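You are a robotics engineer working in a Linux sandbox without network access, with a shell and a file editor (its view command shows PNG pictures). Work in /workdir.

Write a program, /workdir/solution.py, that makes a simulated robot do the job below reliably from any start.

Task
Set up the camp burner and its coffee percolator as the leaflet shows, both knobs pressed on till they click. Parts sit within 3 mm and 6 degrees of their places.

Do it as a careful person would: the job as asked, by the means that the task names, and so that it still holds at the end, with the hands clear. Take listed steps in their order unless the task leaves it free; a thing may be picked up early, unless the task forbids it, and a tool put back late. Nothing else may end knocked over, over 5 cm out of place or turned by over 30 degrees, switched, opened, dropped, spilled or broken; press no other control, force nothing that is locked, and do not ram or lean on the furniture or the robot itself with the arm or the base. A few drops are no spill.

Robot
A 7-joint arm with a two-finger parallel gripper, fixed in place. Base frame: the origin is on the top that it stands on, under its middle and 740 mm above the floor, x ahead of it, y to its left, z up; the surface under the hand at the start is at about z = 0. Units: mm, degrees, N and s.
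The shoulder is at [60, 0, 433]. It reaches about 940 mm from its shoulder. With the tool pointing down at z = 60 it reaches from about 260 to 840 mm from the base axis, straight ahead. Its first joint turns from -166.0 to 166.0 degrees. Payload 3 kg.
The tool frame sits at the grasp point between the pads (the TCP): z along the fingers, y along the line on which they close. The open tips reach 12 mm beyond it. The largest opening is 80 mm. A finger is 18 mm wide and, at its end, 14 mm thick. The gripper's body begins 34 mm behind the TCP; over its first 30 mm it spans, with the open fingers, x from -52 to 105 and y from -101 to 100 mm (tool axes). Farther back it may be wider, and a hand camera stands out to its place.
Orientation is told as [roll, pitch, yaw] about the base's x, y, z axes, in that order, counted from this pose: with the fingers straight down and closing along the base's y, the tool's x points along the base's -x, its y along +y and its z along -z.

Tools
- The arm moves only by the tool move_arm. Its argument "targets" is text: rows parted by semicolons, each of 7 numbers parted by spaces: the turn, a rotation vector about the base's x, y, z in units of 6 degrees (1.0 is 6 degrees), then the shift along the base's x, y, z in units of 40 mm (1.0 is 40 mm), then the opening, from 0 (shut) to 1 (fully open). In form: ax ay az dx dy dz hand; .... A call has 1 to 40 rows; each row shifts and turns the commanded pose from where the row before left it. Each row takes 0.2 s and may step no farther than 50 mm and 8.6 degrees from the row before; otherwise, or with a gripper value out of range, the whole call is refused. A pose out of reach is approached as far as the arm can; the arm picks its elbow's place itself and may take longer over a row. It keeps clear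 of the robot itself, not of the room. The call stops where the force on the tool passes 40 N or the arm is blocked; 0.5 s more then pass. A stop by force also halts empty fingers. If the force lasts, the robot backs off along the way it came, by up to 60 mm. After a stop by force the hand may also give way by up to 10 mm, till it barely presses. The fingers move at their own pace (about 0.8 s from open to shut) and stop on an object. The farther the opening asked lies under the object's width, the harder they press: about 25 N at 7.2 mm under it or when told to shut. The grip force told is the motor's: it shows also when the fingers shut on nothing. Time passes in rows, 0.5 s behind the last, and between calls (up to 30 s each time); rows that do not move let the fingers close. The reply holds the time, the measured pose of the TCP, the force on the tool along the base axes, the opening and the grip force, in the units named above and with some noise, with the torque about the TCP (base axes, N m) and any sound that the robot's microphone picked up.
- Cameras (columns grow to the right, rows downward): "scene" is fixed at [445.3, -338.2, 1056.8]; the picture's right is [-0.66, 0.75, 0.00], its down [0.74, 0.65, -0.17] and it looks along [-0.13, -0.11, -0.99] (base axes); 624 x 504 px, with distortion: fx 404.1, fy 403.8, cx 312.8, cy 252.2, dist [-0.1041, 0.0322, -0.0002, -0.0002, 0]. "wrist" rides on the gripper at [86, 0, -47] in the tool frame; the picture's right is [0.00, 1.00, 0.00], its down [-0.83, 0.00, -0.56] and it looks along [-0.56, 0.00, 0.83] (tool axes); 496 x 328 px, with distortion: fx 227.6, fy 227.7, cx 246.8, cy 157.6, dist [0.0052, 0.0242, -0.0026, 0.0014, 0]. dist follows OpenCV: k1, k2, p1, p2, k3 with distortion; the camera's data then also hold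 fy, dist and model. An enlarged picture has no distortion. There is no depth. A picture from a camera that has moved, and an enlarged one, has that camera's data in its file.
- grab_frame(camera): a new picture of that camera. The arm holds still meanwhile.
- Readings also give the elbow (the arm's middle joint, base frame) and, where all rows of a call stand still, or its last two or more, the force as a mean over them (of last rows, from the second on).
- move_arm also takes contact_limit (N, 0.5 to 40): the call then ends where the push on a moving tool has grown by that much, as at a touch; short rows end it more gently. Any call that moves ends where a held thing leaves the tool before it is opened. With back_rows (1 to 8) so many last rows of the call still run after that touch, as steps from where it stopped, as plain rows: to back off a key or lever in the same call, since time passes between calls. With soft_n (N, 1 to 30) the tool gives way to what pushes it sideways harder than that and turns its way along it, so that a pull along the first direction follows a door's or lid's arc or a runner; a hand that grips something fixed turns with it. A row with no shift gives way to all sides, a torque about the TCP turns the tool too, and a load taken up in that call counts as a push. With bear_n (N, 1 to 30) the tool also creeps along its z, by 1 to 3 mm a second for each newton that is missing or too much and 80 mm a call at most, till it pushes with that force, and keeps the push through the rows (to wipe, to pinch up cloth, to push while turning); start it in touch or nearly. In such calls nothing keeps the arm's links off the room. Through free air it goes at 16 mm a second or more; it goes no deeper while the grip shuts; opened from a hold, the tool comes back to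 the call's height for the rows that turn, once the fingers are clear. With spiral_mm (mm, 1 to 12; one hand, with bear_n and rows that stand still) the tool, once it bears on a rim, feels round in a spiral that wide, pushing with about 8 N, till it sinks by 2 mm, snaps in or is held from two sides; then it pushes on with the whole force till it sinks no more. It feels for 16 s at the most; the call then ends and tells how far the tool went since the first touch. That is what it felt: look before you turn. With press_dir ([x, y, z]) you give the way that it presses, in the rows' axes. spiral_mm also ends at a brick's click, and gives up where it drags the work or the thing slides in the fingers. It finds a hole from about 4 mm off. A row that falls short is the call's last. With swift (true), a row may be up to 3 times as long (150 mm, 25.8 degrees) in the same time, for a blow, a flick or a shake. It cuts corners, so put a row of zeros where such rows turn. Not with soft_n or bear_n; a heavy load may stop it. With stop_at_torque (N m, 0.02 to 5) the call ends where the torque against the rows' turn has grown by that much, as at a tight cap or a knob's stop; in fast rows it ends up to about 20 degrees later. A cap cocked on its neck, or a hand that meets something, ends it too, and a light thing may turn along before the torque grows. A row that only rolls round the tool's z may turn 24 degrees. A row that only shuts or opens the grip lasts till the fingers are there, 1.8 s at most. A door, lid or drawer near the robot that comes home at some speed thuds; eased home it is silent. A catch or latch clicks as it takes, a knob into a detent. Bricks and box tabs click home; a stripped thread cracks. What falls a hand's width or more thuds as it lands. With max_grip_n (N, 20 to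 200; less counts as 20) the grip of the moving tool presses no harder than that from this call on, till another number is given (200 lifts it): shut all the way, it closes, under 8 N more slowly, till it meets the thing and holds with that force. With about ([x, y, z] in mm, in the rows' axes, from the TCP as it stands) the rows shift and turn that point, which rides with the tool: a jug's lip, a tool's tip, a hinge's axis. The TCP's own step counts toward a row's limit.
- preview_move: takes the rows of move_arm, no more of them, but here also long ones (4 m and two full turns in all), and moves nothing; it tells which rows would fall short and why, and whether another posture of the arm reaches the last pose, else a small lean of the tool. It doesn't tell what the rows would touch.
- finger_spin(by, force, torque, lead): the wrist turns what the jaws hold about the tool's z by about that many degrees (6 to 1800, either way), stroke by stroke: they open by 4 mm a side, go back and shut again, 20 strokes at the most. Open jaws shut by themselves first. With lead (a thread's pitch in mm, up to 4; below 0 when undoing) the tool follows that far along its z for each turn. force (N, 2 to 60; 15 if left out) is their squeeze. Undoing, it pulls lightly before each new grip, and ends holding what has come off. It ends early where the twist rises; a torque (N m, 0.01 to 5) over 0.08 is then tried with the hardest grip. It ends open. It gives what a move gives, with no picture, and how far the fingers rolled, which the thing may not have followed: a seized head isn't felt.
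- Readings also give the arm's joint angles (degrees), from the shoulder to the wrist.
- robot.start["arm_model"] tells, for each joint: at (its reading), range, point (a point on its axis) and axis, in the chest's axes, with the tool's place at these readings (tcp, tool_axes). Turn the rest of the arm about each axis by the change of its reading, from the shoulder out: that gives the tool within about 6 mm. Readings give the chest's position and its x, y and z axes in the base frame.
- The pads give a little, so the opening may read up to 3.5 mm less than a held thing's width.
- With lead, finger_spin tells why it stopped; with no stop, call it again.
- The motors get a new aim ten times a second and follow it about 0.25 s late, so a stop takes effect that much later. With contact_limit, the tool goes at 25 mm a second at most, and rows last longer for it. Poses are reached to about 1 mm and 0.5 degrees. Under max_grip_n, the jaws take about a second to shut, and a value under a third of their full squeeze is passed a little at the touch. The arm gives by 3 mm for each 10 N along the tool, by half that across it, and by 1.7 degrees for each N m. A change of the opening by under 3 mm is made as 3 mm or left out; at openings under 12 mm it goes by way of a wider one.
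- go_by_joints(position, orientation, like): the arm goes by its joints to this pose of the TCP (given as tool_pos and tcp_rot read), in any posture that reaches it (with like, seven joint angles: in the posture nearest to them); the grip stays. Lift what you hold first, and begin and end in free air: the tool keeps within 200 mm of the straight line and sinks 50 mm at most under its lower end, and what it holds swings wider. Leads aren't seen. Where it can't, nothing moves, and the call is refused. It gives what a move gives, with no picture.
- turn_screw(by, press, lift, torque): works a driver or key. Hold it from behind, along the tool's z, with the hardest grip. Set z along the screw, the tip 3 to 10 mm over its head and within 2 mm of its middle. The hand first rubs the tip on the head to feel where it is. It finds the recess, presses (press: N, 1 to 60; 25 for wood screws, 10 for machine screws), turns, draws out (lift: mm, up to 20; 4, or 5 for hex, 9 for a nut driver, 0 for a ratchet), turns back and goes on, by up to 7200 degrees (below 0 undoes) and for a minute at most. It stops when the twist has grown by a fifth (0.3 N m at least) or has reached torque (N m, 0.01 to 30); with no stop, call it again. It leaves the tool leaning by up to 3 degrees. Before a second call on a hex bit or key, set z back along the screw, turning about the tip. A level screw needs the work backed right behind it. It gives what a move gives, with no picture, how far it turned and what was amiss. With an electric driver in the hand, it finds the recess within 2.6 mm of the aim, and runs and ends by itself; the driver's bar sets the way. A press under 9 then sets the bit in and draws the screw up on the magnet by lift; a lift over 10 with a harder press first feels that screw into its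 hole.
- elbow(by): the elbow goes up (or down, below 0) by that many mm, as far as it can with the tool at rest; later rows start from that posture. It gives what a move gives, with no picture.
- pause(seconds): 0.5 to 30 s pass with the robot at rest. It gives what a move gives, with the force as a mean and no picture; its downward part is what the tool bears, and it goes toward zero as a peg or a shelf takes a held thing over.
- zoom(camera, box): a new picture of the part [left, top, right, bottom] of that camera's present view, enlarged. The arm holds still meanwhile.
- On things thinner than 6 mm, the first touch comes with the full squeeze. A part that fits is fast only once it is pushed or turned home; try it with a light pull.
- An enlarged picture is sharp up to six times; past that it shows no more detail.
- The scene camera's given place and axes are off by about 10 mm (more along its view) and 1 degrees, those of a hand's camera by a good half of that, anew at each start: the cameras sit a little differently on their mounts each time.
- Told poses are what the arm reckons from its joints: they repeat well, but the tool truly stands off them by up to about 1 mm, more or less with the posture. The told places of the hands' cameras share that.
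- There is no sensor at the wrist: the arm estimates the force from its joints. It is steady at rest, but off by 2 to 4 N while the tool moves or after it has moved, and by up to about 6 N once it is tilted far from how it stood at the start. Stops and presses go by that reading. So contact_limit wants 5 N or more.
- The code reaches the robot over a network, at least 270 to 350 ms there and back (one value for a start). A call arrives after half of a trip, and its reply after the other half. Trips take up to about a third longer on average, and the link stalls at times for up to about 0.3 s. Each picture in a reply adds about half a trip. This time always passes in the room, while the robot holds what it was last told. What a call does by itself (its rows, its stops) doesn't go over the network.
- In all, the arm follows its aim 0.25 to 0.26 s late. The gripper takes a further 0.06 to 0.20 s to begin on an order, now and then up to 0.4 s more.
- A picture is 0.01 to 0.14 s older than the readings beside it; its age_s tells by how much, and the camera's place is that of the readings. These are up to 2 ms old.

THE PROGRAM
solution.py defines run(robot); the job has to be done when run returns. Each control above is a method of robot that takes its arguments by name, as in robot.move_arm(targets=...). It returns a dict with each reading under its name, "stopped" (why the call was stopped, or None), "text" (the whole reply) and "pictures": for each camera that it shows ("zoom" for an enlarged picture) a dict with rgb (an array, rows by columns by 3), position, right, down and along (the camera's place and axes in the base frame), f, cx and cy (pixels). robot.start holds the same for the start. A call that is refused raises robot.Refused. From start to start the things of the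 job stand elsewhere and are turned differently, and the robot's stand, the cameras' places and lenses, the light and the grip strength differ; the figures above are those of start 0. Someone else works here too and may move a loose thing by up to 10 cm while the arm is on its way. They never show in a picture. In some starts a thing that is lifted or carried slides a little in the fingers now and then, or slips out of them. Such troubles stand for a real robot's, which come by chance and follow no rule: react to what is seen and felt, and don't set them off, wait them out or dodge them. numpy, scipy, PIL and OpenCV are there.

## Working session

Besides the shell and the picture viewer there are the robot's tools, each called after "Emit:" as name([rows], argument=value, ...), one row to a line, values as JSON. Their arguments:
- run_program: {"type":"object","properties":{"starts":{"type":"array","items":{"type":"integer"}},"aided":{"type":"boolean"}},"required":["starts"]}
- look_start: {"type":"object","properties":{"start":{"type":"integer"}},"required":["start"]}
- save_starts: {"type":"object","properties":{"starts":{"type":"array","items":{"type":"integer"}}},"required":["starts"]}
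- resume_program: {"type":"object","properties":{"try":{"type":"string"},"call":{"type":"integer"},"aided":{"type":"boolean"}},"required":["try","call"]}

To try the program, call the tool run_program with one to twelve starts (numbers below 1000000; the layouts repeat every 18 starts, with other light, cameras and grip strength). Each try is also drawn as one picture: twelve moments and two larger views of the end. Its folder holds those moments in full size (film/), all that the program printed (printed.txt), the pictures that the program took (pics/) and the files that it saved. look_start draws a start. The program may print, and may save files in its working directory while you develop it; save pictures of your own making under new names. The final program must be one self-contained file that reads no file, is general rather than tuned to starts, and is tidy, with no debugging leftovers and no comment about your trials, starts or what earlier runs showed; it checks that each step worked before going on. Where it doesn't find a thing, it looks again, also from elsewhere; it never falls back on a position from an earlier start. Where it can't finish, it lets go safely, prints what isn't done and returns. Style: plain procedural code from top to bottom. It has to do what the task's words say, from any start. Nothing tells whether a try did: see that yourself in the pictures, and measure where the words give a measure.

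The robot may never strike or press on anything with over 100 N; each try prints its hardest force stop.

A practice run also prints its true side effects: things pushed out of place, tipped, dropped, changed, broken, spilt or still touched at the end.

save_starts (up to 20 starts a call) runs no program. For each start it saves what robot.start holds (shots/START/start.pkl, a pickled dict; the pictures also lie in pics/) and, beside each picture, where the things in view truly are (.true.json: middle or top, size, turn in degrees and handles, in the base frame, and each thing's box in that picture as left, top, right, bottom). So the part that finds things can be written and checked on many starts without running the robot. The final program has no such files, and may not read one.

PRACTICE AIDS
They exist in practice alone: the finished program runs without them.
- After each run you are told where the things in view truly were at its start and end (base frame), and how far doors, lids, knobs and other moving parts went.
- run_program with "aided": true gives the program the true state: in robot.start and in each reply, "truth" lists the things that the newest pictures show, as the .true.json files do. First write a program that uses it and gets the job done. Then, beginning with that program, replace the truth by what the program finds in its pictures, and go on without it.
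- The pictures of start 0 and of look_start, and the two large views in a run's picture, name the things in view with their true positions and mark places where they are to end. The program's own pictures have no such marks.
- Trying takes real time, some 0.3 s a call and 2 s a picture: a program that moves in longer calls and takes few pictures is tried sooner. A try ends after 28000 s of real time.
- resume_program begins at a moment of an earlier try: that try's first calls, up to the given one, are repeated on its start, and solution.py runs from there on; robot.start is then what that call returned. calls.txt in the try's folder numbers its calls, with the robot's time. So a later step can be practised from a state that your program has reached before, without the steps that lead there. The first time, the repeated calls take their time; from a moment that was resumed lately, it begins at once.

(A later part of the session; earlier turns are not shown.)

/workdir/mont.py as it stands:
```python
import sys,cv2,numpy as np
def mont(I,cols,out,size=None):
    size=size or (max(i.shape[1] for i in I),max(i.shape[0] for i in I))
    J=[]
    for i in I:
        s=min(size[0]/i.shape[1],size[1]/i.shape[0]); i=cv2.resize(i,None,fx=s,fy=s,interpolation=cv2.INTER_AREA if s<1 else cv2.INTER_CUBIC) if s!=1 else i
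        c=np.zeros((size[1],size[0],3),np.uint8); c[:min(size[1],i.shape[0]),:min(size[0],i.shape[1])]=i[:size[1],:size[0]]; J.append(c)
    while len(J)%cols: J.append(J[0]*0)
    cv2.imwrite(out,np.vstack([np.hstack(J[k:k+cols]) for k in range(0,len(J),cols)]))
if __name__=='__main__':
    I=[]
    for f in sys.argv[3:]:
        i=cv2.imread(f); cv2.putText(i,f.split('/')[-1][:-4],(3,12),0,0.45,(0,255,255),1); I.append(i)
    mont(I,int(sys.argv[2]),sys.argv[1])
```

```bash
cd /workdir; cat src/e_find.py src/f_job.py; cat dev/hooks.py dev/job1.py dev/off.py
```

```text
# ---------------------------------------------------------------- looking round

def choose(tools, costs):
    """The given tool poses that the arm can take in free air, the cheapest first."""
    joints, miss = solve(tools)
    tools, joints, costs = tools[miss < 0.5], joints[miss < 0.5], costs[miss < 0.5]
    if not len(tools):
        return tools
    room = free_room(tools, joints)
    costs = costs + strain(joints) + 0.15 * np.linalg.norm(joints - S.joints, axis=1) + 10 / np.maximum(room, 1)
    return tools[[index for index in np.argsort(costs) if room[index] > 12]]


def look_at(target, span, toward=(0, 0, -1), side=None):
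    """Points the hand camera at a place from so far, along a direction and with its picture's right to a side."""
    tools = np.array([turn(z=yaw) @ DOWN @ turn(y=pitch) for yaw in range(0, 360, 15) for pitch in (34, 22, 10, -2)])
    cameras = tools @ S.mount
    tools[:, :3, 3] = target - span * cameras[:, :3, 2] - cameras[:, :3, 3]
    costs = 4 * np.linalg.norm(cameras[:, :3, 2] - unit(np.array(toward, float)), axis=1)
    if side is not None:
        costs += 2 * np.linalg.norm(cameras[:, :3, 0] - side, axis=1)
    return any(travel(tool) for tool in choose(tools, costs)[:3])


def calibrate(views):
    """Finds how the hand camera sits on its mount, and the burner's pose, from views of the burner."""
    slack = np.diag(np.square([0.3, 0.3, 0.3, 0.1, 0.1, 0.1]))
    for reach in (24, 4.5, 0):
        burner, sightings = S.things['burner'], []
        for view in views:
            steps = np.arange(-reach, reach + 1, 1.5)
            offsets = lattice(steps, steps, steps[::3]) @ camera(view)[:3, :3].T
            start = shift(*offsets[sweep(view, 'burner', burner, offsets, 1.5).argmax()]) @ burner
            starts = [start @ turn(z=yaw) for yaw in (np.arange(-6, 6.1, 1.5) if reach else [0])]
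            pose, quality, information = match(view, 'burner', starts, 1, [9, 9, 9, 0.7, 0.7, 4])
            if quality > 0.5:
                weight = np.linalg.inv(np.linalg.inv(information + 1e-6 * np.eye(6)) + slack)
                sightings.append((camera(view), pose, np.linalg.cholesky(weight).T))
        if len(sightings) < 3:
            return False

        def misfit(x):
            stands, mount = moved(burner, x[:6]), moved(np.eye(4), x[6:])
            errors = [weight @ difference(eye @ np.linalg.inv(eye @ mount) @ stands, pose)
                      for eye, pose, weight in sightings]
            return np.concatenate(errors + [stands[2, [0, 1, 3]] / [0.003, 0.003, 1], x[6:] / [15, 15, 15, 1, 1, 1]])

        x = least_squares(misfit, np.zeros(12), loss='soft_l1').x
        S.things['burner'] = upright(moved(burner, x[:6]))
        S.mount_error = S.mount_error @ moved(np.eye(4), x[6:])
    note('mount', difference(np.eye(4), S.mount_error).round(2), 'misfit', np.abs(misfit(x)).max().round(1))  #dev
    return np.median(np.abs(misfit(x))) < 1.5


def start_up(robot):
    S.robot, S.held, S.grip, S.clicked = robot, None, None, False
    S.aim, S.opening = shift(z=-1e4), 80.0
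    read_arm(robot.start)
    take_readings(robot.start)
    S.mount = np.linalg.inv(S.tool) @ told_camera(robot.start['pictures']['wrist'])
    S.mount_error = np.eye(4)


# ---------------------------------------------------------------- taking a part

# Where a part is held: its width there, then the heights of the pads' middle, of the lowest place for the
# fingertips and of the top of what they press on.
HOLDS = {'gas knob': (28, 10, 1.5, 14), 'burner head': (48, 24, 14, 26), 'burner cap': (50, 11.5, 1.5, 13.7),
         'support': (4, 42, 20, 54), 'pot': (3.5, 111, 90, 120), 'pump stem': (7, 111, 90, 120),
         'basket': (14, 34, 10, 36), 'spreader plate': (17, 12, 3.7, 12), 'lid': (24, 20, 11, 22),
         'lid knob': (35, 10, 1.5, 16)}
# Where a part goes: what takes it, its pose on that, and how far it slides in.
SEATS = {'gas knob': ('burner', VALVE @ shift(z=26), 10), 'burner head': ('burner', shift(z=32), 16),
         'burner cap': ('burner head', shift(z=20), 6),
         **{f'support {index + 1}': ('burner', slot @ shift(z=34), 14) for index, slot in enumerate(SLOTS)},
         'pot': ('burner', shift(z=78), 10), 'pump stem': ('pot', shift(z=3), 117),
         'basket': ('pump stem', shift(z=70), 50), 'spreader plate': ('pump stem', shift(z=108), 12),
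         'lid': ('pot', shift(z=114), 10), 'lid knob': ('lid', shift(z=10), 12)}
KNOBS = ('gas knob', 'lid knob')
PITCHES = (0, 10, 20, 30, 38, 46, -10, -20)


def seat_of(name):
    return S.things[SEATS[name][0]] @ SEATS[name][1]


def gap_for(name):
    """How far the jaws are opened round a part."""
    return HOLDS[kind(name)][0] + (8 if name == 'basket' else 13)


def holds(name, pitch):
    """Tool poses, in a part's frame, that hold it with the hand pitched by so much."""
    _, middle, lowest, _ = HOLDS[kind(name)]
    height = max(middle, lowest + 8.8 * np.cos(np.radians(pitch)) + 9 * abs(np.sin(np.radians(pitch))))
    hand = DOWN @ turn(y=pitch) @ shift(z=-3.2)
    if name == 'pot':
        return np.array([turn(z=angle + side) @ shift(y=41.7, z=height) @ turn(x=2) @ turn(z=yaw) @ hand
                         for angle in range(-45, 46, 15) for side in (0, 180) for yaw in (0, 180)])
    return np.array([shift(z=height) @ turn(z=yaw) @ hand for yaw in range(0, 360, 180 if kind(name) in KEYED else 15)])


def work_costs(tools, rise, width, near, far):
    """The cost of coming straight down by rise to each tool pose; near are points that may come closer."""
    joints, miss = solve(tools)
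    upper, upper_miss = solve(shift(*rise) @ tools, joints)
    costs = np.full(len(tools), np.inf)
    able = np.flatnonzero((miss < 0.5) & (upper_miss < 0.5) & (floor_room(tools) > 3))
    if len(able):
        way = [shift(*rise * share) @ tools[able] for share in np.linspace(0, 1, int(np.linalg.norm(rise) / 25) + 2)]
        far = far[np.linalg.norm(far - tools[0, :3, 3], axis=1) < 380]
        room = np.min([hand_room(poses, width, far) for poses in way]
                      + [floor_room(way[0]), arm_room(joints[able]), 4 * hand_room(way[0], width, near) + 6], 0)
        costs[able] = np.where(room > 6.1, strain(joints[able]) + strain(upper[able]) + 25 / np.maximum(room, 1), np.inf)
    return costs


def placings(name, grip):
    """Poses of a part on its seat and their costs, for a part that sits so in the hand."""
    seat = seat_of(name)
    poses = np.array([seat @ turn(z=yaw) for yaw in ([0] if kind(name) in KEYED else range(0, 360, 15))])
    tools = poses @ np.linalg.inv(grip)
    near = np.vstack([apply(S.things[other], SKINS[kind(other)]) for other in S.built])
    costs = work_costs(tools, seat[:3, 2] * (SEATS[name][2] + 30), gap_for(name), near, obstacles([name, *S.built]))
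    return poses, costs


def raised_clear(name, pose, hold):
    """A hold moved up a leaning part until the fingertips clear the board, and the overlap that is left."""
    tips = lattice((-9, 9), np.array([-1, 1]) * (gap_for(name) / 2 + 14), [12])
    if tilt(pose) > 2:
        hold = shift(z=max(0, BOARD + 1 - apply(pose @ hold, tips)[:, 2].min()) / pose[2, 2]) @ hold
    return hold, HOLDS[kind(name)][3] - apply(hold, tips)[:, 2].mean()


def plan_holds(name):
    """The holds that let the arm both take a part and seat it, the best first."""
    pose, options = S.things[name], []
    own, others = apply(pose, SKINS[kind(name)]), obstacles([name])
    for pitch in PITCHES:
        candidates, overlaps = map(np.array, zip(*[raised_clear(name, pose, hold) for hold in holds(name, pitch)]))
        costs = work_costs(pose @ candidates, pose[:3, 2] * 35, gap_for(name), own, others)
        costs += (pitch / (22 if pitch > 0 else 12)) ** 2 + np.where(overlaps > 4, 0.3 * np.maximum(10 - overlaps, 0), np.inf)
        costs += 0.1 * np.linalg.norm(solve(pose @ candidates)[0] - S.joints, axis=1)
        seating = None
        for index in np.flatnonzero(np.isfinite(costs)):
            if seating is None or kind(name) in KEYED:
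                seating = placings(name, np.linalg.inv(candidates[index]))[1].min()
            options.append((costs[index] + seating, pitch, index, candidates[index]))
    return sorted((option for option in options if np.isfinite(option[0])), key=lambda option: option[0])


def holding():
    return abs(S.width - HOLDS[kind(S.held)][0] + 1) < (2.5 if S.width < 10 else 4)


def in_reach(goal):
    return 'fall short' not in S.robot.preview_move(targets=as_rows([goal]))['text']


def take(name):
    """Picks a part up; False if it isn't in the hand afterwards."""
    refused = set()
    for _ in range(8):
        options = [option for option in plan_holds(name) if option[1:3] not in refused]
        if not options:
            return False
        cost, pitch, index, hold = options[0]
        note('hold', name, 'cost %.1f' % cost, 'pitch', pitch, index, 'of', len(options))  #dev
        pose = S.things[name]
        S.opening = gap_for(name)
        if not travel(pose @ shift(z=35) @ hold) or not in_reach(pose @ hold):
            refused.add((pitch, index))
            continue
        if not look_again(name):
            return False
        change = difference(pose, S.things[name])
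        if np.abs(change).max() > 4:
            continue
        pose = S.things[name]
        hold = raised_clear(name, pose, holds(name, pitch)[index])[0]
        glide(pose @ shift(z=30) @ hold)
        feel(pose @ hold, pace=5)
        short = distance(S.tool, pose @ hold)
        if short < 4:
            set_opening(0)
            S.held, S.grip = name, np.linalg.inv(S.tool) @ pose
            note('shut', S.width, 'short %.1f' % short)  #dev
            if holding() and glide(shift(z=35) @ S.aim, 5) and holding():
                return True
            S.held = None
        refused.add((pitch, index))
        set_opening(gap_for(name))
        glide(pose @ shift(z=35) @ hold, 5)
    return False


# ---------------------------------------------------------------- seating a part

def measure_held(view):
    """Updates how the part sits in the hand; False if it isn't seen there."""
    axes, pose = view.tool[:3, :3][:, [0, 2, 1]], view.tool @ S.grip
    starts = [view.tool @ turn(y=angle) @ S.grip for angle in (0, -3, 3, -7, 7, -12, 12)]
    found, quality, _ = match(view, S.held, starts, 4, [3, 3, 1, 2, 2, 4], axes)
    note('in hand', S.held, 'q %.2f' % quality, difference(S.grip, np.linalg.inv(view.tool) @ found).round(1))  #dev
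    if quality > 0.35:
        S.grip = np.linalg.inv(view.tool) @ found
        view.load = S.held, found
    return quality > 0.35


def measure_built(view, name):
    """Corrects the pose of a thing of the assembly, and carries the rest along."""
    pose = S.things[name]
    found, quality, _ = match(view, name, [pose], 2, [1.5, 1.5, 0.5, 0.3, 0.3, 1])
    note('target', name, 'q %.2f' % quality, difference(pose, found).round(1))  #dev
    if quality > 0.45:
        for other in S.built:
            S.things[other] = found @ np.linalg.inv(pose) @ S.things[other]
    return quality > 0.45


def settle(goal):
    """Moves to a pose and takes out what the arm falls short of it."""
    glide(goal)
    miss = difference(S.tool, goal)
    if np.abs(miss).max() > 0.3:
        glide(moved(S.aim, miss))


def seat(name):
    """Sets the held part on its seat and lets go; False if it didn't go home."""
    base, _, depth = SEATS[name]
    poses, costs = placings(name, S.grip)
    spin = np.linalg.inv(seat_of(name)) @ poses[costs.argmin()]

    def over(height):
        return seat_of(name) @ spin @ shift(z=height) @ np.linalg.inv(S.grip)

    note('seat', name, 'cost %.1f' % costs.min())  #dev
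    if not travel(over(depth + 30)) or not holding():
        return False
    for _ in range(3):
        view = close_up(np.vstack([apply(S.tool @ S.grip, SKINS[kind(name)]), apply(seat_of(name), (0, 0, depth))]), 12)
        measure_held(view)
        measure_built(view, base)
        settle(over(depth + 4))
        feel(shift(*seat_of(name)[:3, 2] * -(depth + 7)) @ S.aim, 7)
        left = difference(over(0), S.tool)
        note('sunk', left.round(1), S.force, S.width)  #dev
        if name in KNOBS:
            S.clicked = False
            feel(shift(z=-20) @ S.aim, 30, 1.5)
            left = difference(over(0), S.tool)
            note('pressed', left.round(1), S.force, S.width, S.clicked)  #dev
        if left[2] < 3 or S.clicked:
            break
        glide(over(depth + 30), 5)
    S.clicked = False
    S.things[name], S.held = seat_of(name) @ spin, None
    S.built.append(name)
    set_opening(gap_for(name))
    glide(shift(z=45) @ S.aim, 5)
    view = close_up(apply(S.things[name], SKINS[kind(name)]), 12)
    found, quality, _ = match(view, name, [S.things[name]], 3, [3, 3, 3, 4, 4, 4])
    note('check', name, 'q %.2f' % quality, difference(S.things[name], found).round(1))  #dev
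    return True

import pickle,time as _time
np.set_printoptions(suppress=True,linewidth=200)
S.count=0; S.truth={}; S.now=0; S.records=[]; S.logfile=None; S.t0=_time.time()
NAMES={'camp burner':'burner','pot support':'support','coffee pot':'pot','coffee basket':'basket','pot lid':'lid','percolator leaflet':'leaflet'}
def note(*a):
    if S.logfile: print('%6.1f %4.0f p%d'%(S.now,_time.time()-S.t0,S.count),*a,file=S.logfile,flush=True)
def true_pose(t):
    n=NAMES.get(t['name'],t['name']); h=t['size'][2]
    T=shift(*t['centre'])@turn(z=t['yaw'])@shift(z=-h/2)
    return T@{'burner':shift(y=18),'pot':shift(x=-10.6),'support':shift(x=7.5),'leaflet':shift(y=-96)}.get(n,np.eye(4))
def learn(truth):
    for t in truth or []:
        n=NAMES.get(t['name'],t['name'])
        if n=='support':
            old=[k for k in S.truth if kind(k)==n and np.linalg.norm(np.subtract(S.truth[k]['centre'],t['centre']))<15]
            n=old[0] if old else 'support %d'%(1+sum(kind(k)==n for k in S.truth))
        if t.get('size'): S.truth[n]=t
class Spy:
    def __init__(s,robot):
        s.r=robot; s.start=robot.start; s.Refused=robot.Refused; learn(robot.start.get('truth')); S.logfile=open('log.txt','w')
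    def __getattr__(s,name):
        def call(**k):
            r=getattr(s.r,name)(**k); S.now=r.get('time',S.now)
            if r.get('pictures'):
                S.count+=1; learn(r.get('truth'))
                S.records.append(dict(number=S.count,camera=k.get('camera'),truth=r.get('truth'),width=S.width,held=S.held,grip=S.grip,things=dict(S.things),mount=S.mount,mount_error=S.mount_error,tool=S.tool))
            if 'tool_pos' in r and (r['stopped'] or 'sound' in r['text'] or 'hear' in r['text']): note('  <',name,r['tool_pos'],r['ft_force'],r['text'].split(']]')[-1].replace('\n',' ')[:260])
            return r
        return call
def save(): pickle.dump(dict(records=S.records,truth=S.truth,things=S.things,mount_error=S.mount_error),open('log.pkl','wb'))
def refresh(name=None):
    for n,t in S.truth.items():
        if kind(n) in SHAPES and n not in S.built and n!=S.held and (n==name or name is None): S.things[n]=true_pose(t)
def look_again(name):
    for k in range(2):
        view=close_up(apply(S.things[name],SKINS[kind(name)]),15)
        pose,q=measure_loose(view,name,S.things[name]); t=S.truth[name]
        note('look',name,'q %.2f'%q,'tilt %.1f/%d'%(tilt(pose),t['tilt']),'err',(apply(pose,({'pot':10.6,'support':-7.5}.get(kind(name),0),0,t['size'][2]/2))-t['centre']).round(1),'z %.1f'%pose[2,3])
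        if q>0.4: S.things[name]=pose; return True
        snapshot(); note('MOVED?',distance(S.things[name],true_pose(S.truth[name]))); refresh(name); return True
def prepare(robot):
    start_up(robot); S.built=['burner']
    scene=told_camera(robot.start['pictures']['scene']); aim=scene[:3,3]-scene[:3,2]*scene[2,3]/scene[2,2]
    glide(shift(z=max(0,390-S.tool[2,3]))@S.tool,20)
    look_at(aim,460); snapshot()
    B=true_pose(S.truth['burner']); S.things['burner']=B
    out=unit(B[:3,3]-S.base); side=np.cross([0,0,1],out); views=[]; tilted={}
    pts=lambda n:apply(S.things[n] if n in S.things else true_pose(S.truth[n]),SKINS[kind(n)])
    for away,sd in ((240,-side),(-240,side)):
        P=B[:3,3]+away*out
        look_at(P,440,side=sd); snapshot()
        for n in list(S.truth):
            if kind(n) in SHAPES and S.truth[n]['tilt'] and np.linalg.norm(true_pose(S.truth[n])[:3,3]-P)<260: tilted[n]=close_up(pts(n),25)
        views.append(close_up(pts('burner'),25))
    snapshot('scene')
    for a in (0,90,180):
        if look_at(B[:3,3]+[0,0,48],215,side=turn(z=a)[:3,:3]@side): views.append(close_up(pts('burner'),15))
    calibrate(views); refresh()
    for n in [k for k in S.things if kind(k)=='support']: S.things['holder'+n[-2:]]=S.things[n]
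    for n,v in tilted.items(): S.things[n]=measure_loose(v,n,S.things[n])[0]
def run(robot):
    robot=Spy(robot); prepare(robot)
    try:
        for name in SEATS:
            if not take(name): print('take failed',name); break
            if not seat(name): print('seat failed',name); break
        glide(shift(z=60)@S.aim); snapshot('scene')
    finally: save()
import os; os.environ['OMP_NUM_THREADS']=os.environ['OPENBLAS_NUM_THREADS']='1'
import glob,json,pickle,sys
sys.path.insert(0,'/workdir')
from mont import mont
exec(''.join(open(f).read() for f in sorted(glob.glob('/workdir/src/*.py')))+open('/workdir/dev/hooks.py').read())
cv2.setNumThreads(1)
def boot(s):
    st=pickle.load(open(f'/workdir/shots/{s%18}/start.pkl','rb')); start_up(SimpleNamespace(start=st))
def load(run):
    run=run if '/' in run else '/workdir/runs/'+run
    boot(int(run.split('start')[-1])); L=pickle.load(open(run+'/log.pkl','rb')); S.truth=L['truth']; S.mount_error=L['mount_error']; S.final=L['things']
    files=[f for f in sorted(glob.glob(run+'/pics/*.png'),key=lambda f:int(os.path.basename(f).split('_')[0])) if not os.path.basename(f).startswith('000')]; V=[]
    for f,r in zip(files,L['records']):
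        p=json.load(open(f[:-3]+'json')); p['rgb']=cv2.imread(f)[:,:,::-1]; S.mount=r['mount']; S.width=r['width']; S.held=r['held']; S.grip=r['grip']; S.count=r['number']
        v=make_view(p); v.on_hand=r['camera']=='wrist'; v.rec=r; v.wide=not f.endswith('zoom.png'); V.append(v)
    S.held=None; return V
def drawn(v,items,sc=1,text=''):
    im=cv2.resize(np.ascontiguousarray(v.rgb[:,:,::-1]),None,fx=sc,fy=sc,interpolation=cv2.INTER_CUBIC)
    for n,T in items:
        X,_=visible_edges(v,n,T,5/sc)
        for a in project(v,apply(T,X))[0]: cv2.circle(im,tuple(np.round((a*sc+(sc-1)/2)*16).astype(int)),14,(0,255,0),-1,cv2.LINE_AA,4)
    cv2.putText(im,text,(3,16),0,0.55,(255,0,255),2); return im
SURVEYS=sorted(glob.glob('/workdir/runs/01[23]_start*'),key=lambda r:int(r.split('start')[-1]))
```

```bash
cd /workdir; cat tmp/d4.py; echo ------; cat tmp/d5.py; echo -----; cat tmp/sum.txt | head -120; ls runs; cat runs/014_start12/log.txt | cut -c1-170 | head -120
```

```text
exec(open('/workdir/dev/off.py').read())
import time,collections
KINDS=['pot','lid','gas knob','lid knob','burner head','burner cap','basket','spreader plate','pump stem','support','wooden ring']; R=[]
for run in SURVEYS[int(sys.argv[1])::2]:
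    V=[v for v in load(run) if v.rec.get('of') and v.rec['of']!='burner']; TR={n:true_pose(t) for n,t in S.truth.items() if kind(n) in SHAPES}; S.middle=TR['burner'][:3,3]
    if 'burner board' in S.truth: TR['wooden ring']=true_pose(S.truth['burner board'])@shift(-19,-91,8)
    for v in V:
        S.things={n:TR[n] for n in ('burner','leaflet') if n in TR}|dict(stand=shift(*S.base),robot=shift(*S.base))
        for n in KINDS:
            t0=time.time(); P=[p for q,p in likely_poses(v,n)[:1] if q>0.3]
            if not P:
                if n==kind(v.rec['of']): R.append((n,'none',0,run,v.number,None,0,0))
                continue
            T,q=measure_loose(v,n,P[0]); k=min([k for k in TR if k not in LARGE],key=lambda k:distance(TR[k],T)); ok=kind(k)==n and np.linalg.norm((TR[k]-T)[:2,3])<14
            if q>0.58: S.things[n]=T
            R.append((n,('own' if kind(v.rec['of'])==n else 'true') if ok else 'false:'+(k if distance(TR[k],T)<50 else ''),q,run,v.number,T,time.time()-t0,(difference(TR[k],T),S.truth[k]['tilt'] if k in S.truth else 0)))
pickle.dump(R,open('/workdir/tmp/d4_%s.pkl'%sys.argv[1],'wb'))
------
import pickle,numpy as np
np.set_printoptions(suppress=True,linewidth=200)
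R=sum([pickle.load(open(f'/workdir/tmp/d4_{i}.pkl','rb')) for i in (0,1)],[])
for n in dict.fromkeys(r[0] for r in R):
    A=[r for r in R if r[0]==n]; own=sorted(r[2] for r in A if r[1] in ('own','none')) or sorted(r[2] for r in A if r[1]=='true')
    print('%-14s'%n,len(own),np.round(own[:5],2),'med %.2f'%np.median(own),'t%.1f'%np.mean([r[6] for r in A]),[(r[1][6:],round(float(r[2]),2),r[3][-2:],r[4]) for r in sorted((r for r in A if r[1][0]=='f'),key=lambda r:-r[2])[:4]])
    for r in A:
        if r[1] in('own','true') and r[2]>0.55 and ((n in('pot','support') and abs(r[7][0][5])>6) or abs(np.degrees(np.arccos(min(1,r[5][2,2])))-r[7][1])>5): print('     off',r[3][-2:],r[4],round(float(r[2]),2),r[7][0].round(),r[7][1])
-----
===== 0 [-104.7, -425.4, 272.1] [0.0, 0.0, -0.1] [ 445.3 -338.2 1056.8] [-0.1285 -0.1143 -0.9851] [-0.6646  0.7472  0.    ] 404.1 (504, 624, 3) (328, 496, 3) 227.6
   burner cap [216.0, -722.0, 16.0] [50.0, 50.0, 16.0] yaw 163.0 tilt 0 [8.0, 24.0] r=754 
   burner head [93.0, -807.0, 21.0] [48.0, 48.0, 26.0] yaw 120.0 tilt 0 [8.0, 34.0] r=812 
   camp burner [177.0, -487.0, 24.0] [144.0, 180.0, 48.0] yaw 84.0 tilt 0 [0.0, 48.0] r=518 
   coffee basket [165.0, -156.0, 27.0] [70.0, 70.0, 38.0] yaw 90.0 tilt 0 [8.0, 46.0] r=227 
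   coffee pot [100.0, -293.0, 68.0] [146.0, 96.0, 120.0] yaw 120.0 tilt 0 [8.0, 128.0] r=310 
   coffee pot board [170.0, -248.0, 4.0] [260.0, 270.0, 8.0] yaw 90.0 tilt 0 [0.0, 8.0] r=301 
   gas knob [115.0, -623.0, 16.0] [28.0, 28.0, 16.0] yaw -137.0 tilt 0 [8.0, 24.0] r=634 
   lid knob [23.0, -785.0, 18.0] [36.0, 36.0, 26.0] yaw -96.0 tilt 20 [-1.0, 38.0] r=785 
   percolator leaflet [-132.0, -503.0, 133.0] [420.0, 193.0, 265.0] yaw 88.0 tilt 0 [0.0, 265.0] r=520 
   pot lid [245.0, -308.0, 19.0] [90.0, 90.0, 22.0] yaw 90.0 tilt 0 [8.0, 30.0] r=394 
   pot support [168.0, -651.0, 35.0] [31.0, 4.0, 54.0] yaw 90.0 tilt 0 [8.0, 62.0] r=672 
   pot support [218.0, -651.0, 35.0] [31.0, 4.0, 54.0] yaw 90.0 tilt 0 [8.0, 62.0] r=687 
   pot support [268.0, -651.0, 35.0] [31.0, 4.0, 54.0] yaw 90.0 tilt 0 [8.0, 62.0] r=704 
   pump stem [35.0, -670.0, 68.0] [50.0, 50.0, 120.0] yaw 177.0 tilt 0 [8.0, 128.0] r=671 
   spreader plate [298.0, -130.0, 14.0] [70.0, 70.0, 12.0] yaw 91.0 tilt 0 [8.0, 20.0] r=325 
===== 1 [484.6, 21.3, 295.2] [0.0, 0.0, 0.1] [ 835.   114.2 1016.5] [-0.271  -0.0144 -0.9625] [-0.053   0.9986  0.    ] 418.2 (504, 624, 3) (328, 496, 3) 227.6
   burner board [325.0, 33.0, 12.0] [230.0, 270.0, 23.0] yaw 45.0 tilt 0 [0.0, 23.0] r=327 
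   burner cap [177.0, 63.0, 16.0] [50.0, 50.0, 16.0] yaw 60.0 tilt 0 [8.0, 24.0] r=188 
   burner head [484.0, -18.0, 13.0] [48.0, 48.0, 26.0] yaw -148.0 tilt 0 [0.0, 26.0] r=484 
   camp burner [506.0, 157.0, 24.0] [144.0, 180.0, 48.0] yaw 41.0 tilt 0 [0.0, 48.0] r=530 
   coffee basket [715.0, 416.0, 27.0] [70.0, 70.0, 38.0] yaw 38.0 tilt 0 [8.0, 46.0] r=827 
   coffee pot [461.0, 356.0, 66.0] [146.0, 96.0, 120.0] yaw 46.0 tilt 7 [-3.0, 136.0] r=582 
   pot lid [664.0, 234.0, 19.0] [90.0, 90.0, 22.0] yaw 111.0 tilt 0 [8.0, 30.0] r=704 
   pot support [366.0, 74.0, 35.0] [31.0, 4.0, 54.0] yaw 45.0 tilt 0 [8.0, 62.0] r=373 
   pot support [401.0, 39.0, 35.0] [31.0, 4.0, 54.0] yaw 45.0 tilt 0 [8.0, 62.0] r=403 
   pot support [437.0, 3.0, 35.0] [31.0, 4.0, 54.0] yaw 45.0 tilt 0 [8.0, 62.0] r=437 
   pump stem [320.0, 163.0, 68.0] [50.0, 50.0, 120.0] yaw 155.0 tilt 0 [8.0, 128.0] r=359 
   spreader plate [798.0, 362.0, 14.0] [70.0, 70.0, 12.0] yaw 114.0 tilt 0 [8.0, 20.0] r=876 
   yellow cloth [203.0, -185.0, 19.0] None yaw None tilt None None r=275 {'corners': [[214.0, -101.0, 8.0], [144.0, -153.0, 29.0], [203.0, -290.0, 1.0], [298.0, -195.0, 13.0]], 'top_z': 53.0, 'own_corners': [[200.0, -194.0, 1.0], [259.0, -119.0, 6.0], [245.0, -112.0, 23.0], [203.0, -290.0, 1.0]], 'lies_open': 0.29}
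===== 2 [535.6, -45.4, 268.0] [0.0, 0.0, -0.1] [ 330.2 -489.2 1011.5] [ 0.1689  0.1532 -0.9737] [ 0.672  -0.7405  0.    ] 457.7 (504, 624, 3) (328, 496, 3) 227.6
   burner board [222.0, -222.0, 12.0] [230.0, 270.0, 23.0] yaw 0.0 tilt 0 [0.0, 23.0] r=314 
   burner cap [209.0, -366.0, 13.0] [50.0, 50.0, 16.0] yaw -39.0 tilt 21 [-7.0, 33.0] r=421 
   burner head [200.0, -123.0, 21.0] [48.0, 48.0, 26.0] yaw 91.0 tilt 0 [8.0, 34.0] r=235 
   camp burner [459.0, -204.0, 24.0] [144.0, 180.0, 48.0] yaw 4.0 tilt 0 [0.0, 48.0] r=502 
   coffee basket [790.0, -223.0, 27.0] [70.0, 70.0, 38.0] yaw 3.0 tilt 0 [8.0, 46.0] r=821 
   coffee pot [650.0, -164.0, 68.0] [146.0, 96.0, 120.0] yaw 33.0 tilt 0 [8.0, 128.0] r=670 
   coffee pot board [699.0, -232.0, 4.0] [260.0, 270.0, 8.0] yaw 3.0 tilt 0 [0.0, 8.0] r=736 
   gas knob [146.0, -147.0, 16.0] [28.0, 28.0, 16.0] yaw -107.0 tilt 0 [8.0, 24.0] r=207 
   lid knob [277.0, -73.0, 18.0] [36.0, 36.0, 26.0] yaw 22.0 tilt 17 [-2.0, 37.0] r=286 
   percolator leaflet [396.0, 88.0, 133.0] [420.0, 193.0, 265.0] yaw -1.0 tilt 0 [0.0, 265.0] r=406 
   pot lid [620.0, -345.0, 19.0] [90.0, 90.0, 22.0] yaw -40.0 tilt 0 [8.0, 30.0] r=710 
   pot support [280.0, -321.0, 35.0] [31.0, 4.0, 54.0] yaw 0.0 tilt 0 [8.0, 62.0] r=426 
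   pot support [280.0, -271.0, 35.0] [31.0, 4.0, 54.0] yaw 0.0 tilt 0 [8.0, 62.0] r=390 
   pot support [280.0, -221.0, 35.0] [31.0, 4.0, 54.0] yaw 0.0 tilt 0 [8.0, 62.0] r=357 
   pump stem [287.0, -136.0, 68.0] [50.0, 50.0, 120.0] yaw 0.0 tilt 0 [8.0, 128.0] r=318 
   spreader plate [800.0, -310.0, 14.0] [70.0, 70.0, 12.0] yaw -175.0 tilt 0 [8.0, 20.0] r=858 
===== 3 [32.6, -429.9, 269.1] [0.0, 0.0, 0.0] [ 507.8 -439.7  998.7] [-0.3    -0.0201 -0.9537] [-0.067   0.9978  0.    ] 497.7 (504, 624, 3) (328, 496, 3) 227.6
   burner board [178.0, -703.0, 12.0] [230.0, 270.0, 23.0] yaw 90.0 tilt 0 [0.0, 23.0] r=725 
   burner cap [139.0, -809.0, 16.0] [50.0, 50.0, 16.0] yaw 72.0 tilt 0 [8.0, 24.0] r=821 
   burner head [269.0, -722.0, 23.0] [48.0, 48.0, 26.0] yaw 90.0 tilt 0 [10.0, 36.0] r=770 
   camp burner [142.0, -489.0, 24.0] [144.0, 180.0, 48.0] yaw 95.0 tilt 0 [0.0, 48.0] r=509 
   coffee basket [187.0, -163.0, 27.0] [70.0, 70.0, 38.0] yaw 88.0 tilt 0 [8.0, 46.0] r=248 
   coffee pot [116.0, -297.0, 68.0] [146.0, 96.0, 120.0] yaw 118.0 tilt 0 [8.0, 128.0] r=319 
   coffee pot board [188.0, -255.0, 4.0] [260.0, 270.0, 8.0] yaw 88.0 tilt 0 [0.0, 8.0] r=317 
   gas knob [228.0, -806.0, 16.0] [28.0, 28.0, 16.0] yaw 59.0 tilt 0 [8.0, 24.0] r=838 
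   lid knob [73.0, -701.0, 21.0] [36.0, 36.0, 26.0] yaw 134.0 tilt 0 [8.0, 34.0] r=705 
   percolator leaflet [-139.0, -576.0, 133.0] [420.0, 193.0, 265.0] yaw 80.0 tilt 0 [0.0, 265.0] r=593 
   pot lid [292.0, -329.0, 19.0] [90.0, 90.0, 22.0] yaw 124.0 tilt 0 [8.0, 30.0] r=440 
   pot support [178.0, -645.0, 35.0] [31.0, 4.0, 54.0] yaw 90.0 tilt 0 [8.0, 62.0] r=669 
   pot support [228.0, -645.0, 35.0] [31.0, 4.0, 54.0] yaw 90.0 tilt 0 [8.0, 62.0] r=684 
   pot support [278.0, -645.0, 35.0] [31.0, 4.0, 54.0] yaw 90.0 tilt 0 [8.0, 62.0] r=702 
   pump stem [93.0, -638.0, 68.0] [50.0, 50.0, 120.0] yaw 90.0 tilt 0 [8.0, 128.0] r=645 
   spreader plate [283.0, -199.0, 14.0] [70.0, 70.0, 12.0] yaw 88.0 tilt 0 [8.0, 20.0] r=346 
===== 4 [479.3, -118.6, 265.3] [0.0, -0.1, -0.1] [ 668.7  159.1 1364.6] [-0.149  -0.234  -0.9608] [-0.8434  0.5372  0.    ] 601.1 (504, 624, 3) (328, 496, 3) 227.6
   burner board [632.0, -385.0, 12.0] [230.0, 270.0, 23.0] yaw 130.0 tilt 0 [0.0, 23.0] r=740 
   burner cap [725.0, -388.0, 16.0] [50.0, 50.0, 16.0] yaw 148.0 tilt 0 [8.0, 24.0] r=822 
   burner head [681.0, -468.0, 21.0] [48.0, 48.0, 26.0] yaw 89.0 tilt 0 [8.0, 34.0] r=826 
   camp burner [455.0, -215.0, 24.0] [144.0, 180.0, 48.0] yaw 131.0 tilt 0 [0.0, 48.0] r=503 
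   coffee basket [227.0, 6.0, 27.0] [70.0, 70.0, 38.0] yaw 135.0 tilt 0 [8.0, 46.0] r=227 
   coffee pot [278.0, -137.0, 68.0] [146.0, 96.0, 120.0] yaw 165.0 tilt 0 [8.0, 128.0] r=310 
   coffee pot board [296.0, -55.0, 4.0] [260.0, 270.0, 8.0] yaw 135.0 tilt 0 [0.0, 8.0] r=301 
   gas knob [737.0, -307.0, 16.0] [28.0, 28.0, 16.0] yaw 30.0 tilt 0 [8.0, 24.0] r=798 
   lid knob [582.0, -515.0, 21.0] [36.0, 36.0, 26.0] yaw -9.0 tilt 0 [8.0, 34.0] r=777 
   percolator leaflet [184.0, -394.0, 133.0] [420.0, 193.0, 265.0] yaw 122.0 tilt 0 [0.0, 265.0] r=435 
   pot lid [391.0, -45.0, 19.0] [90.0, 90.0, 22.0] yaw 135.0 tilt 0 [8.0, 30.0] r=394 
   pot support [595.0, -341.0, 35.0] [31.0, 4.0, 54.0] yaw 130.0 tilt 0 [8.0, 62.0] r=686 
   pot support [633.0, -309.0, 35.0] [31.0, 4.0, 54.0] yaw 130.0 tilt 0 [8.0, 62.0] r=704 
   pot support [671.0, -277.0, 35.0] [31.0, 4.0, 54.0] yaw 130.0 tilt 0 [8.0, 62.0] r=726 
   pump stem [462.0, -426.0, 64.0] [50.0, 50.0, 120.0] yaw 49.0 tilt 17 [-1.0, 130.0] r=628 
   spreader plate [260.0, 138.0, 10.0] [70.0, 70.0, 12.0] yaw -155.0 tilt 7 [-1.0, 21.0] r=294 
===== 5 [446.0, -191.0, 325.3] [-0.1, 0.0, 0.1] [ 481.4 -494.6 1109.3] [-0.1696  0.0655 -0.9833] [0.3604 0.9328 0.    ] 512.1 (504, 624, 3) (328, 496, 3) 227.6
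   burner cap [76.0, -818.0, 13.0] [50.0, 50.0, 16.0] yaw 15.0 tilt 21 [-5.0, 31.0] r=822 
   burner head [353.0, -752.0, 21.0] [48.0, 48.0, 26.0] yaw 133.0 tilt 0 [8.0, 34.0] r=831 
   camp burner [214.0, -485.0, 24.0] [144.0, 180.0, 48.0] yaw 84.0 tilt 0 [0.0, 48.0] r=530 
   coffee basket [281.0, -84.0, 23.0] [70.0, 70.0, 38.0] yaw -65.0 tilt 7 [-1.0, 48.0] r=293 
   coffee pot [136.0, -338.0, 68.0] [146.0, 96.0, 120.0] yaw -179.0 tilt 0 [8.0, 128.0] r=364 
   coffee pot board [220.0, -248.0, 4.0] [260.0, 270.0, 8.0] yaw 90.0 tilt 0 [0.0, 8.0] r=332 
   gas knob [282.0, -600.0, 16.0] [28.0, 28.0, 16.0] yaw 98.0 tilt 0 [8.0, 24.0] r=663 
   lid knob [164.0, -661.0, 21.0] [36.0, 36.0, 26.0] yaw 32.0 tilt 0 [8.0, 34.0] r=681 
   pot lid [338.0, -316.0, 19.0] [90.0, 90.0, 22.0] yaw 173.0 tilt 0 [8.0, 30.0] r=463 
   pot support [220.0, -650.0, 35.0] [31.0, 4.0, 54.0] yaw 90.0 tilt 0 [8.0, 62.0] r=686 
   pot support [270.0, -650.0, 35.0] [31.0, 4.0, 54.0] yaw 90.0 tilt 0 [8.0, 62.0] r=704 
   pot support [320.0, -650.0, 35.0] [31.0, 4.0, 54.0] yaw 90.0 tilt 0 [8.0, 62.0] r=724 
   pump stem [200.0, -737.0, 68.0] [50.0, 50.0, 120.0] yaw 58.0 tilt 0 [8.0, 128.0] r=764 
   spreader plate [370.0, -195.0, 11.0] [70.0, 70.0, 12.0] yaw 7.0 tilt 9 [-1.0, 23.0] r=418 
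===== 6 [210.6, -441.4, 353.5] [0.0, 0.0, -0.1] [ 613.  -506.8 1053.2] [-0.0897  0.1828 -0.979 ] [0.8978 0.4405 0.    ] 414.3 (504, 624, 3) (328, 496, 3) 227.6
   burner board [243.0, -220.0, 12.0] [230.0, 270.0, 23.0] yaw 0.0 tilt 0 [0.0, 23.0] r=328 
   burner cap [156.0, -205.0, 16.0] [50.0, 50.0, 16.0] yaw -4.0 tilt 0 [8.0, 24.0] r=258 
   burner head [223.0, -310.0, 23.0] [48.0, 48.0, 26.0] yaw 0.0 tilt 0 [10.0, 36.0] r=382 
   camp burner [454.0, -203.0, 24.0] [144.0, 180.0, 48.0] yaw 0.0 tilt 0 [0.0, 48.0] r=497 
   coffee basket [801.0, -204.0, 27.0] [70.0, 70.0, 38.0] yaw -2.0 tilt 0 [8.0, 46.0] r=827 
   coffee pot [666.0, -134.0, 68.0] [146.0, 96.0, 120.0] yaw 28.0 tilt 0 [8.0, 128.0] r=679 
   gas knob [369.0, -352.0, 12.0] [28.0, 28.0, 16.0] yaw 105.0 tilt 21 [-1.0, 26.0] r=510 
   lid knob [342.0, -169.0, 21.0] [36.0, 36.0, 26.0] yaw -106.0 tilt 0 [8.0, 34.0] r=381 
   pot lid [602.0, -303.0, 19.0] [90.0, 90.0, 22.0] yaw -88.0 tilt 0 [8.0, 30.0] r=674 
   pot support [300.0, -320.0, 35.0] [31.0, 4.0, 54.0] yaw 0.0 tilt 0 [8.0, 62.0] r=439 
   pot support [300.0, -270.0, 35.0] [31.0, 4.0, 54.0] yaw 0.0 tilt 0 [8.0, 62.0] r=404 
   pot support [300.0, -220.0, 35.0] [31.0, 4.0, 54.0] yaw 0.0 tilt 0 [8.0, 62.0] r=372 
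   pump stem [220.0, -59.0, 64.0] [50.0, 50.0, 120.0] yaw -84.0 tilt 12 [-1.0, 128.0] r=228 
   spreader plate [824.0, -335.0, 14.0] [70.0, 70.0, 12.0] yaw -78.0 tilt 0 [8.0, 20.0] r=889 
   yellow cloth [13.0, -274.0, 19.0] None yaw None tilt None None r=274 {'corners': [[80.0, -223.0, 8.0], [-6.0, -210.0, 29.0], [-61.0, -348.0, 1.0], [73.0, -349.0, 13.0]], 'top_z': 53.0, 'own_corners': [[4.0, -279.0, 1.0], [99.0, -268.0, 6.0], [94.0, -253.0, 23.0], [-61.0, -348.0, 1.0]], 'lies_open': 0.29}
===== 7 [481.6, 61.1, 298.0] [0.0, 0.0, -0.1] [ 819.9  177.9 1420.1] [-0.2771 -0.1875 -0.9424] [-0.5605  0.8281  0.    ] 601.1 (504, 624, 3) (328, 496, 3) 227.6
   burner cap [671.0, -169.0, 13.0] [50.0, 50.0, 16.0] yaw 121.0 tilt 23 [-7.0, 33.0] r=692 
   burner head [701.0, -440.0, 21.0] [48.0, 48.0, 26.0] yaw 61.0 tilt 0 [8.0, 34.0] r=828 
   camp burner [483.0, -184.0, 24.0] [144.0, 180.0, 48.0] yaw 133.0 tilt 0 [0.0, 48.0] r=517 
   coffee basket [262.0, 42.0, 27.0] [70.0, 70.0, 38.0] yaw 135.0 tilt 0 [8.0, 46.0] r=265 
   coffee pot [313.0, -102.0, 68.0] [146.0, 96.0, 120.0] yaw 165.0 tilt 0 [8.0, 128.0] r=329 
   coffee pot board [331.0, -20.0, 4.0] [260.0, 270.0, 8.0] yaw 135.0 tilt 0 [0.0, 8.0] r=332 
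   gas knob [618.0, -437.0, 16.0] [28.0, 28.0, 16.0] yaw -37.0 tilt 0 [8.0, 24.0] r=757 
002_start1
003_start7
004_start7
005_start3
006_start10
007_start1
008_start12
008_start9
009_start17
010_start12
010_start9
011_start12
012_start1
013_start18
013_start20
013_start21
013_start22
013_start23
013_start24
013_start25
013_start28
013_start31
013_start33
013_start34
013_start35
014_start12
   1.7    1 p0 travel [ 218. -556.  373.] 18
   6.3    5 p1 travel [ 221. -673.  353.] 22
  12.2   11 p3 travel [ 131. -290.  353.] 33
  20.8   19 p6 travel [ 187. -524.  176.] 20
  27.4   24 p7 travel [ 218. -470.  176.] 18
  32.4   28 p8 travel [ 172. -466.  182.] 20
  37.8   35 p9 mount [ 4.37  1.85 -4.74 -0.06 -0.07  0.05] misfit 0.5
  37.8   36 p9 hold gas knob cost 2.0 pitch 0 13 of 90
  37.8   36 p9 travel [ -72. -305.   56.] 23
  46.8   43 p10 look gas knob q 0.84 tilt 0.1/0 err [ 0.3 -0.1 -0. ] z 8.0
  53.1   48 p10 shut 26.9 short 1.1
  56.1   54 p10 seat gas knob cost 0.9
  56.1   54 p10 travel [ 106. -540.   79.] 31
  63.4   69 p11 in hand gas knob q 0.93 [-0.4  0.1  0.2  0.   0.  -0. ]
  63.4   69 p11 target burner q 0.76 [ 0.  -0.9 -0.1  0.  -0.  -0. ]
  69.9   79 p11   < move_arm [106.7, -540.4, 40.4] [-1.2, 2.0, 1.6]  stopped in row 6: the force on the tool changed by as much as was asked; the commanded pose now lies 
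  69.9   79 p11 sunk [ 0.4 -0.4  1.2  0.1 -0.1  0.3] [-1.2  2.   1.6] 26.9
  73.2   86 p11   < move_arm [105.4, -539.9, 36.3] [-2.5, 3.2, 2.4]  heard: snap stopped in row 12: the force on the tool changed by as much as was asked; the commanded p
  73.2   86 p11 pressed [-0.9  0.1 -2.9  0.  -0.   0.2] [-2.5  3.2  2.4] 26.9 False
  77.7   92 p12 check gas knob q 0.90 [-0.1  0.7  0.3  0.3 -0.1  0. ]
  77.7   93 p12 hold burner head cost 2.1 pitch 10 9 of 60
  77.7   93 p12 travel [ 109. -309.   70.] 17
  83.1   98 p13 look burner head q 0.83 tilt 0.1/0 err [ 0.1 -0.  -0.1] z 7.9
  90.1  104 p13 shut 46.9 short 1.1
  92.7  108 p13 seat burner head cost 0.9
  92.7  108 p13 travel [ 175. -482.  105.] 37
 101.2  120 p14 in hand burner head q 0.79 [-0.6  1.2  0.2  0.2 -0.2  0. ]
 101.2  121 p14 target burner q 0.88 [-0.4  1.1  0.1  0.  -0.  -0.1]
 108.0  128 p14   < move_arm [175.9, -481.6, 61.8] [0.5, 0.2, 1.7]  stopped in row 8: the force on the tool changed by as much as was asked; the commanded pose now lies o
 108.0  128 p14 sunk [-0.2 -0.5  2.5 -0.4  0.1 -0.3] [0.5 0.2 1.7] 46.9
 112.6  134 p15 check burner head q 0.85 [-0.1 -0.3  2.9  0.2 -0.  -0. ]
 112.6  134 p15 hold burner cap cost 1.8 pitch 0 4 of 145
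 112.6  134 p15 travel [-131. -339.   58.] 25
 119.7  140 p16 look burner cap q 0.98 tilt 0.2/0 err [ 0.7 -0.2  0.2] z 8.2
 126.4  146 p16 shut 49.3 short 0.9
 129.3  150 p16 seat burner cap cost 0.8
 129.3  150 p16 travel [ 175. -481.  103.] 25
 135.3  159 p17 in hand burner cap q 0.80 [-0.2  0.8  0.7  0.2  0.9 -0. ]
 135.3  159 p17 target burner head q 0.44 [ 0.   1.4  0.4  0.  -0.1 -0. ]
 141.3  168 p17   < move_arm [176.5, -482.2, 69.9] [-0.4, 2.0, -0.1]  stopped in row 5: the force on the tool changed by as much as was asked; the commanded pose now lies
 141.3  168 p17 sunk [ 0.4 -0.9  2.6  0.1  0.3  0. ] [-0.4  2.  -0.1] 49.3
 145.8  173 p18 check burner cap q 0.72 [ 0.4 -0.8  3.3  0.3  0.1  0. ]
 145.8  173 p18 hold support 1 cost 2.6 pitch 0 0 of 12
 145.8  173 p18 travel [ -11. -443.   88.] 28
 153.2  179 p19 look support 1 q 0.76 tilt 0.1/0 err [0.4 0.4 0.3] z 8.3
 159.3  184 p19 shut 4.1 short 0.5
 162.2  190 p19 seat support 1 cost 0.8
 162.2  191 p19 travel [ 215. -449.  123.] 21
 167.4  203 p20 in hand support 1 q 0.68 [-2.9  0.3  1.4  0.   0.2 -0. ]
 167.4  203 p20 target burner q 0.93 [ 0.4 -0.   0.   0.   0.  -0.2]
 172.4  216 p20 sunk [ 1.2  1.3 -1.3  0.2 -0.1  0.1] [0.8 3.1 5.7] 4.1
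 177.3  223 p21 check support 1 q 0.74 [-1.4 -0.4  0.4 -0.4  0.3 -0.3]
 177.3  224 p21 hold support 2 cost 3.4 pitch 10 0 of 10
 177.3  224 p21 travel [  26. -410.   88.] 19
 182.8  228 p22 look support 2 q 0.84 tilt 0.1/0 err [0.3 0.1 0.2] z 8.2
 188.6  232 p22 shut 4.1 short 0.4
 191.5  239 p22 seat support 2 cost 1.4
 191.5  239 p22 travel [ 128. -464.  123.] 31
 198.7  260 p23 in hand support 2 q 0.67 [ 0.7  0.6 -1.6  0.1  2.6  0.7]
 198.7  260 p23 target burner q 0.97 [-0.3 -0.7  0.1 -0.   0.  -0.1]
 205.3  275 p23   < move_arm [129.3, -464.1, 80.1] [-1.2, 0.3, 1.9]  stopped in row 7: the force on the tool changed by as much as was asked; the commanded pose now lies 
 205.3  275 p23 sunk [ 0.  -0.1  2.2  0.1  0.1  0.2] [-1.2  0.3  1.9] 4.1
 209.8  282 p24 check support 2 q 0.79 [ 0.3 -0.1  0.4  0.1 -0.2  0.9]
 209.8  282 p24 hold support 3 cost 3.1 pitch 0 0 of 5
 209.8  282 p24 travel [  62. -375.   88.] 29
 217.6  290 p25 look support 3 q 0.82 tilt 0.2/0 err [-0.2  0.4  0.4] z 8.4
 223.7  295 p25 shut 4.1 short 0.6
 226.6  302 p25 seat support 3 cost 1.4
 226.6  303 p25 travel [ 184. -532.  123.] 21
 231.9  317 p26 in hand support 3 q 0.72 [-2.6  0.5  1.3  0.  -1.2 -0.4]
 231.9  317 p26 target burner q 0.97 [ 0.8  0.6  0.1 -0.  -0.  -0.1]
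 237.0  331 p26 sunk [ 0.2 -1.7 -0.8 -0.4 -0.1  0. ] [-0.5 -1.   5. ] 4.1
 241.9  341 p27 check support 3 q 0.77 [-0.1  1.   0.4  0.4  0.4 -0. ]
 241.9  344 p27 hold pot cost 1.8 pitch 0 3 of 149
 241.9  345 p27 travel [ 318. -596.  157.] 16
 250.5  352 p28 look pot q 0.59 tilt 0.3/0 err [ 0.5  0.9 -0.1] z 7.9
 257.2  358 p28 shut 3.4 short 0.6
 260.0  364 p28 seat pot cost 0.8
 260.0  364 p28 travel [ 135. -478.  232.] 18
 264.6  374 p29 in hand pot q 0.62 [-0.4 -0.7 -0.1  0.1 -0.1 -0.4]
 264.6  374 p29 target burner q 0.84 [-0.8  0.2  0.  -0.   0.   0.1]
 271.0  384 p29 sunk [ 1.1 -1.  -0.3 -0.2  0.  -0.1] [0.2 0.2 3.2] 3.4
 276.2  391 p30 check pot q 0.58 [ 1.  -1.1 -0.3  0.2  0.1 -0.5]
 276.2  392 p30 hold pump stem cost 3.7 pitch 30 17 of 52
 276.2  392 p30 travel [  56. -245.  157.] 22
 282.7  399 p31 look pump stem q 0.86 tilt 0.1/0 err [ 0.   0.3 -0.3] z 7.7
 289.0  403 p31 shut 6.1 short 0.5
 291.9  407 p31 seat pump stem cost 1.0
 291.9  408 p31 travel [ 177. -483.  342.] 26
 298.4  418 p32 in hand pump stem q 0.81 [-0.4  0.2 -0.5  0.  -0.4  0. ]
 298.4  418 p32 target pot q 0.65 [ 0.7 -0.2  0.   0.1  0.2  0. ]
 313.0  441 p32   < move_arm [178.1, -483.7, 195.7] [-0.6, -0.9, 3.3]  stopped in row 2: the force on the tool changed by as much as was asked; the commanded pose now lie
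 313.0  441 p32 sunk [ 0.1  0.1  0.7  0.2 -0.   0.1] [-0.6 -0.9  3.3] 6.1
 317.5  446 p33 check pump stem q 0.81 [ 0.3  0.2 -0.2 -0.3 -0.2  0. ]
 317.5  447 p33 hold basket cost 3.1 pitch 10 10 of 21
 317.5  447 p33 travel [ 420. -716.   80.] 35
 326.7  455 p34 look basket q 0.86 tilt 0.1/0 err [ 0.6 -0.1  0.4] z 8.4
 333.3  460 p34 shut 12.2 short 1.0
 336.2  465 p34 seat basket cost 1.1
 336.2  466 p34 travel [ 176. -482.  268.] 47
 348.2  488 p35 in hand basket q 0.94 [-0.2 -0.   0.4  0.2  0.4  0. ]
 348.2  488 p35 target pump stem q 0.63 [ 0.9  1.   0.  -0.   0.   0. ]
 357.2  507 p35 sunk [-0.2 -0.5 -3.2  0.1  0.1 -0.3] [-0.1  0.   1.1] 12.2
 362.0  513 p36 check basket q 0.58 [-1.8 -2.6 -3.1 -2.   1.5  0. ]
 362.0  514 p36 hold spreader plate cost 5.0 pitch 10 5 of 12
 362.0  515 p36 travel [ 303. -757.   60.] 46
 374.8  525 p37 look spreader plate q 0.76 tilt 0.2/0 err [-0.1 -0.1 -0.1] z 7.9
 380.9  530 p37 shut 15.3 short 0.9
 383.9  535 p37 seat spreader plate cost 0.9
 383.9  536 p37 travel [ 178. -482.  249.] 39
 393.4  555 p38 in hand spreader plate q 0.83 [ 0.3  0.1  0.5  0.2 -0.1  0. ]
 393.4  555 p38 target pump stem q 0.00 [-2. -2.  0.  0.  0.  0.]
 399.9  569 p38 sunk [ 0.9 -0.1 -3.6  0.2 -0.1 -0. ] [-1.7  1.5  0.8] 15.0
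 404.5  575 p39 check spreader plate q 0.42 [-1.1  1.2 -1.5  1.3  0.1 -0. ]
 404.5  576 p39 hold lid cost 3.3 pitch 10 5 of 55
 404.5  576 p39 travel [ 230. -654.   67.] 19
 410.8  582 p40 look lid q 0.85 tilt 0.1/0 err [ 0.9  0.2 -0.1] z 7.9
 417.3  587 p40 shut 24.8 short 0.7
 420.1  591 p40 seat lid cost 0.8
 420.1  592 p40 travel [ 178. -482.  257.] 22
```

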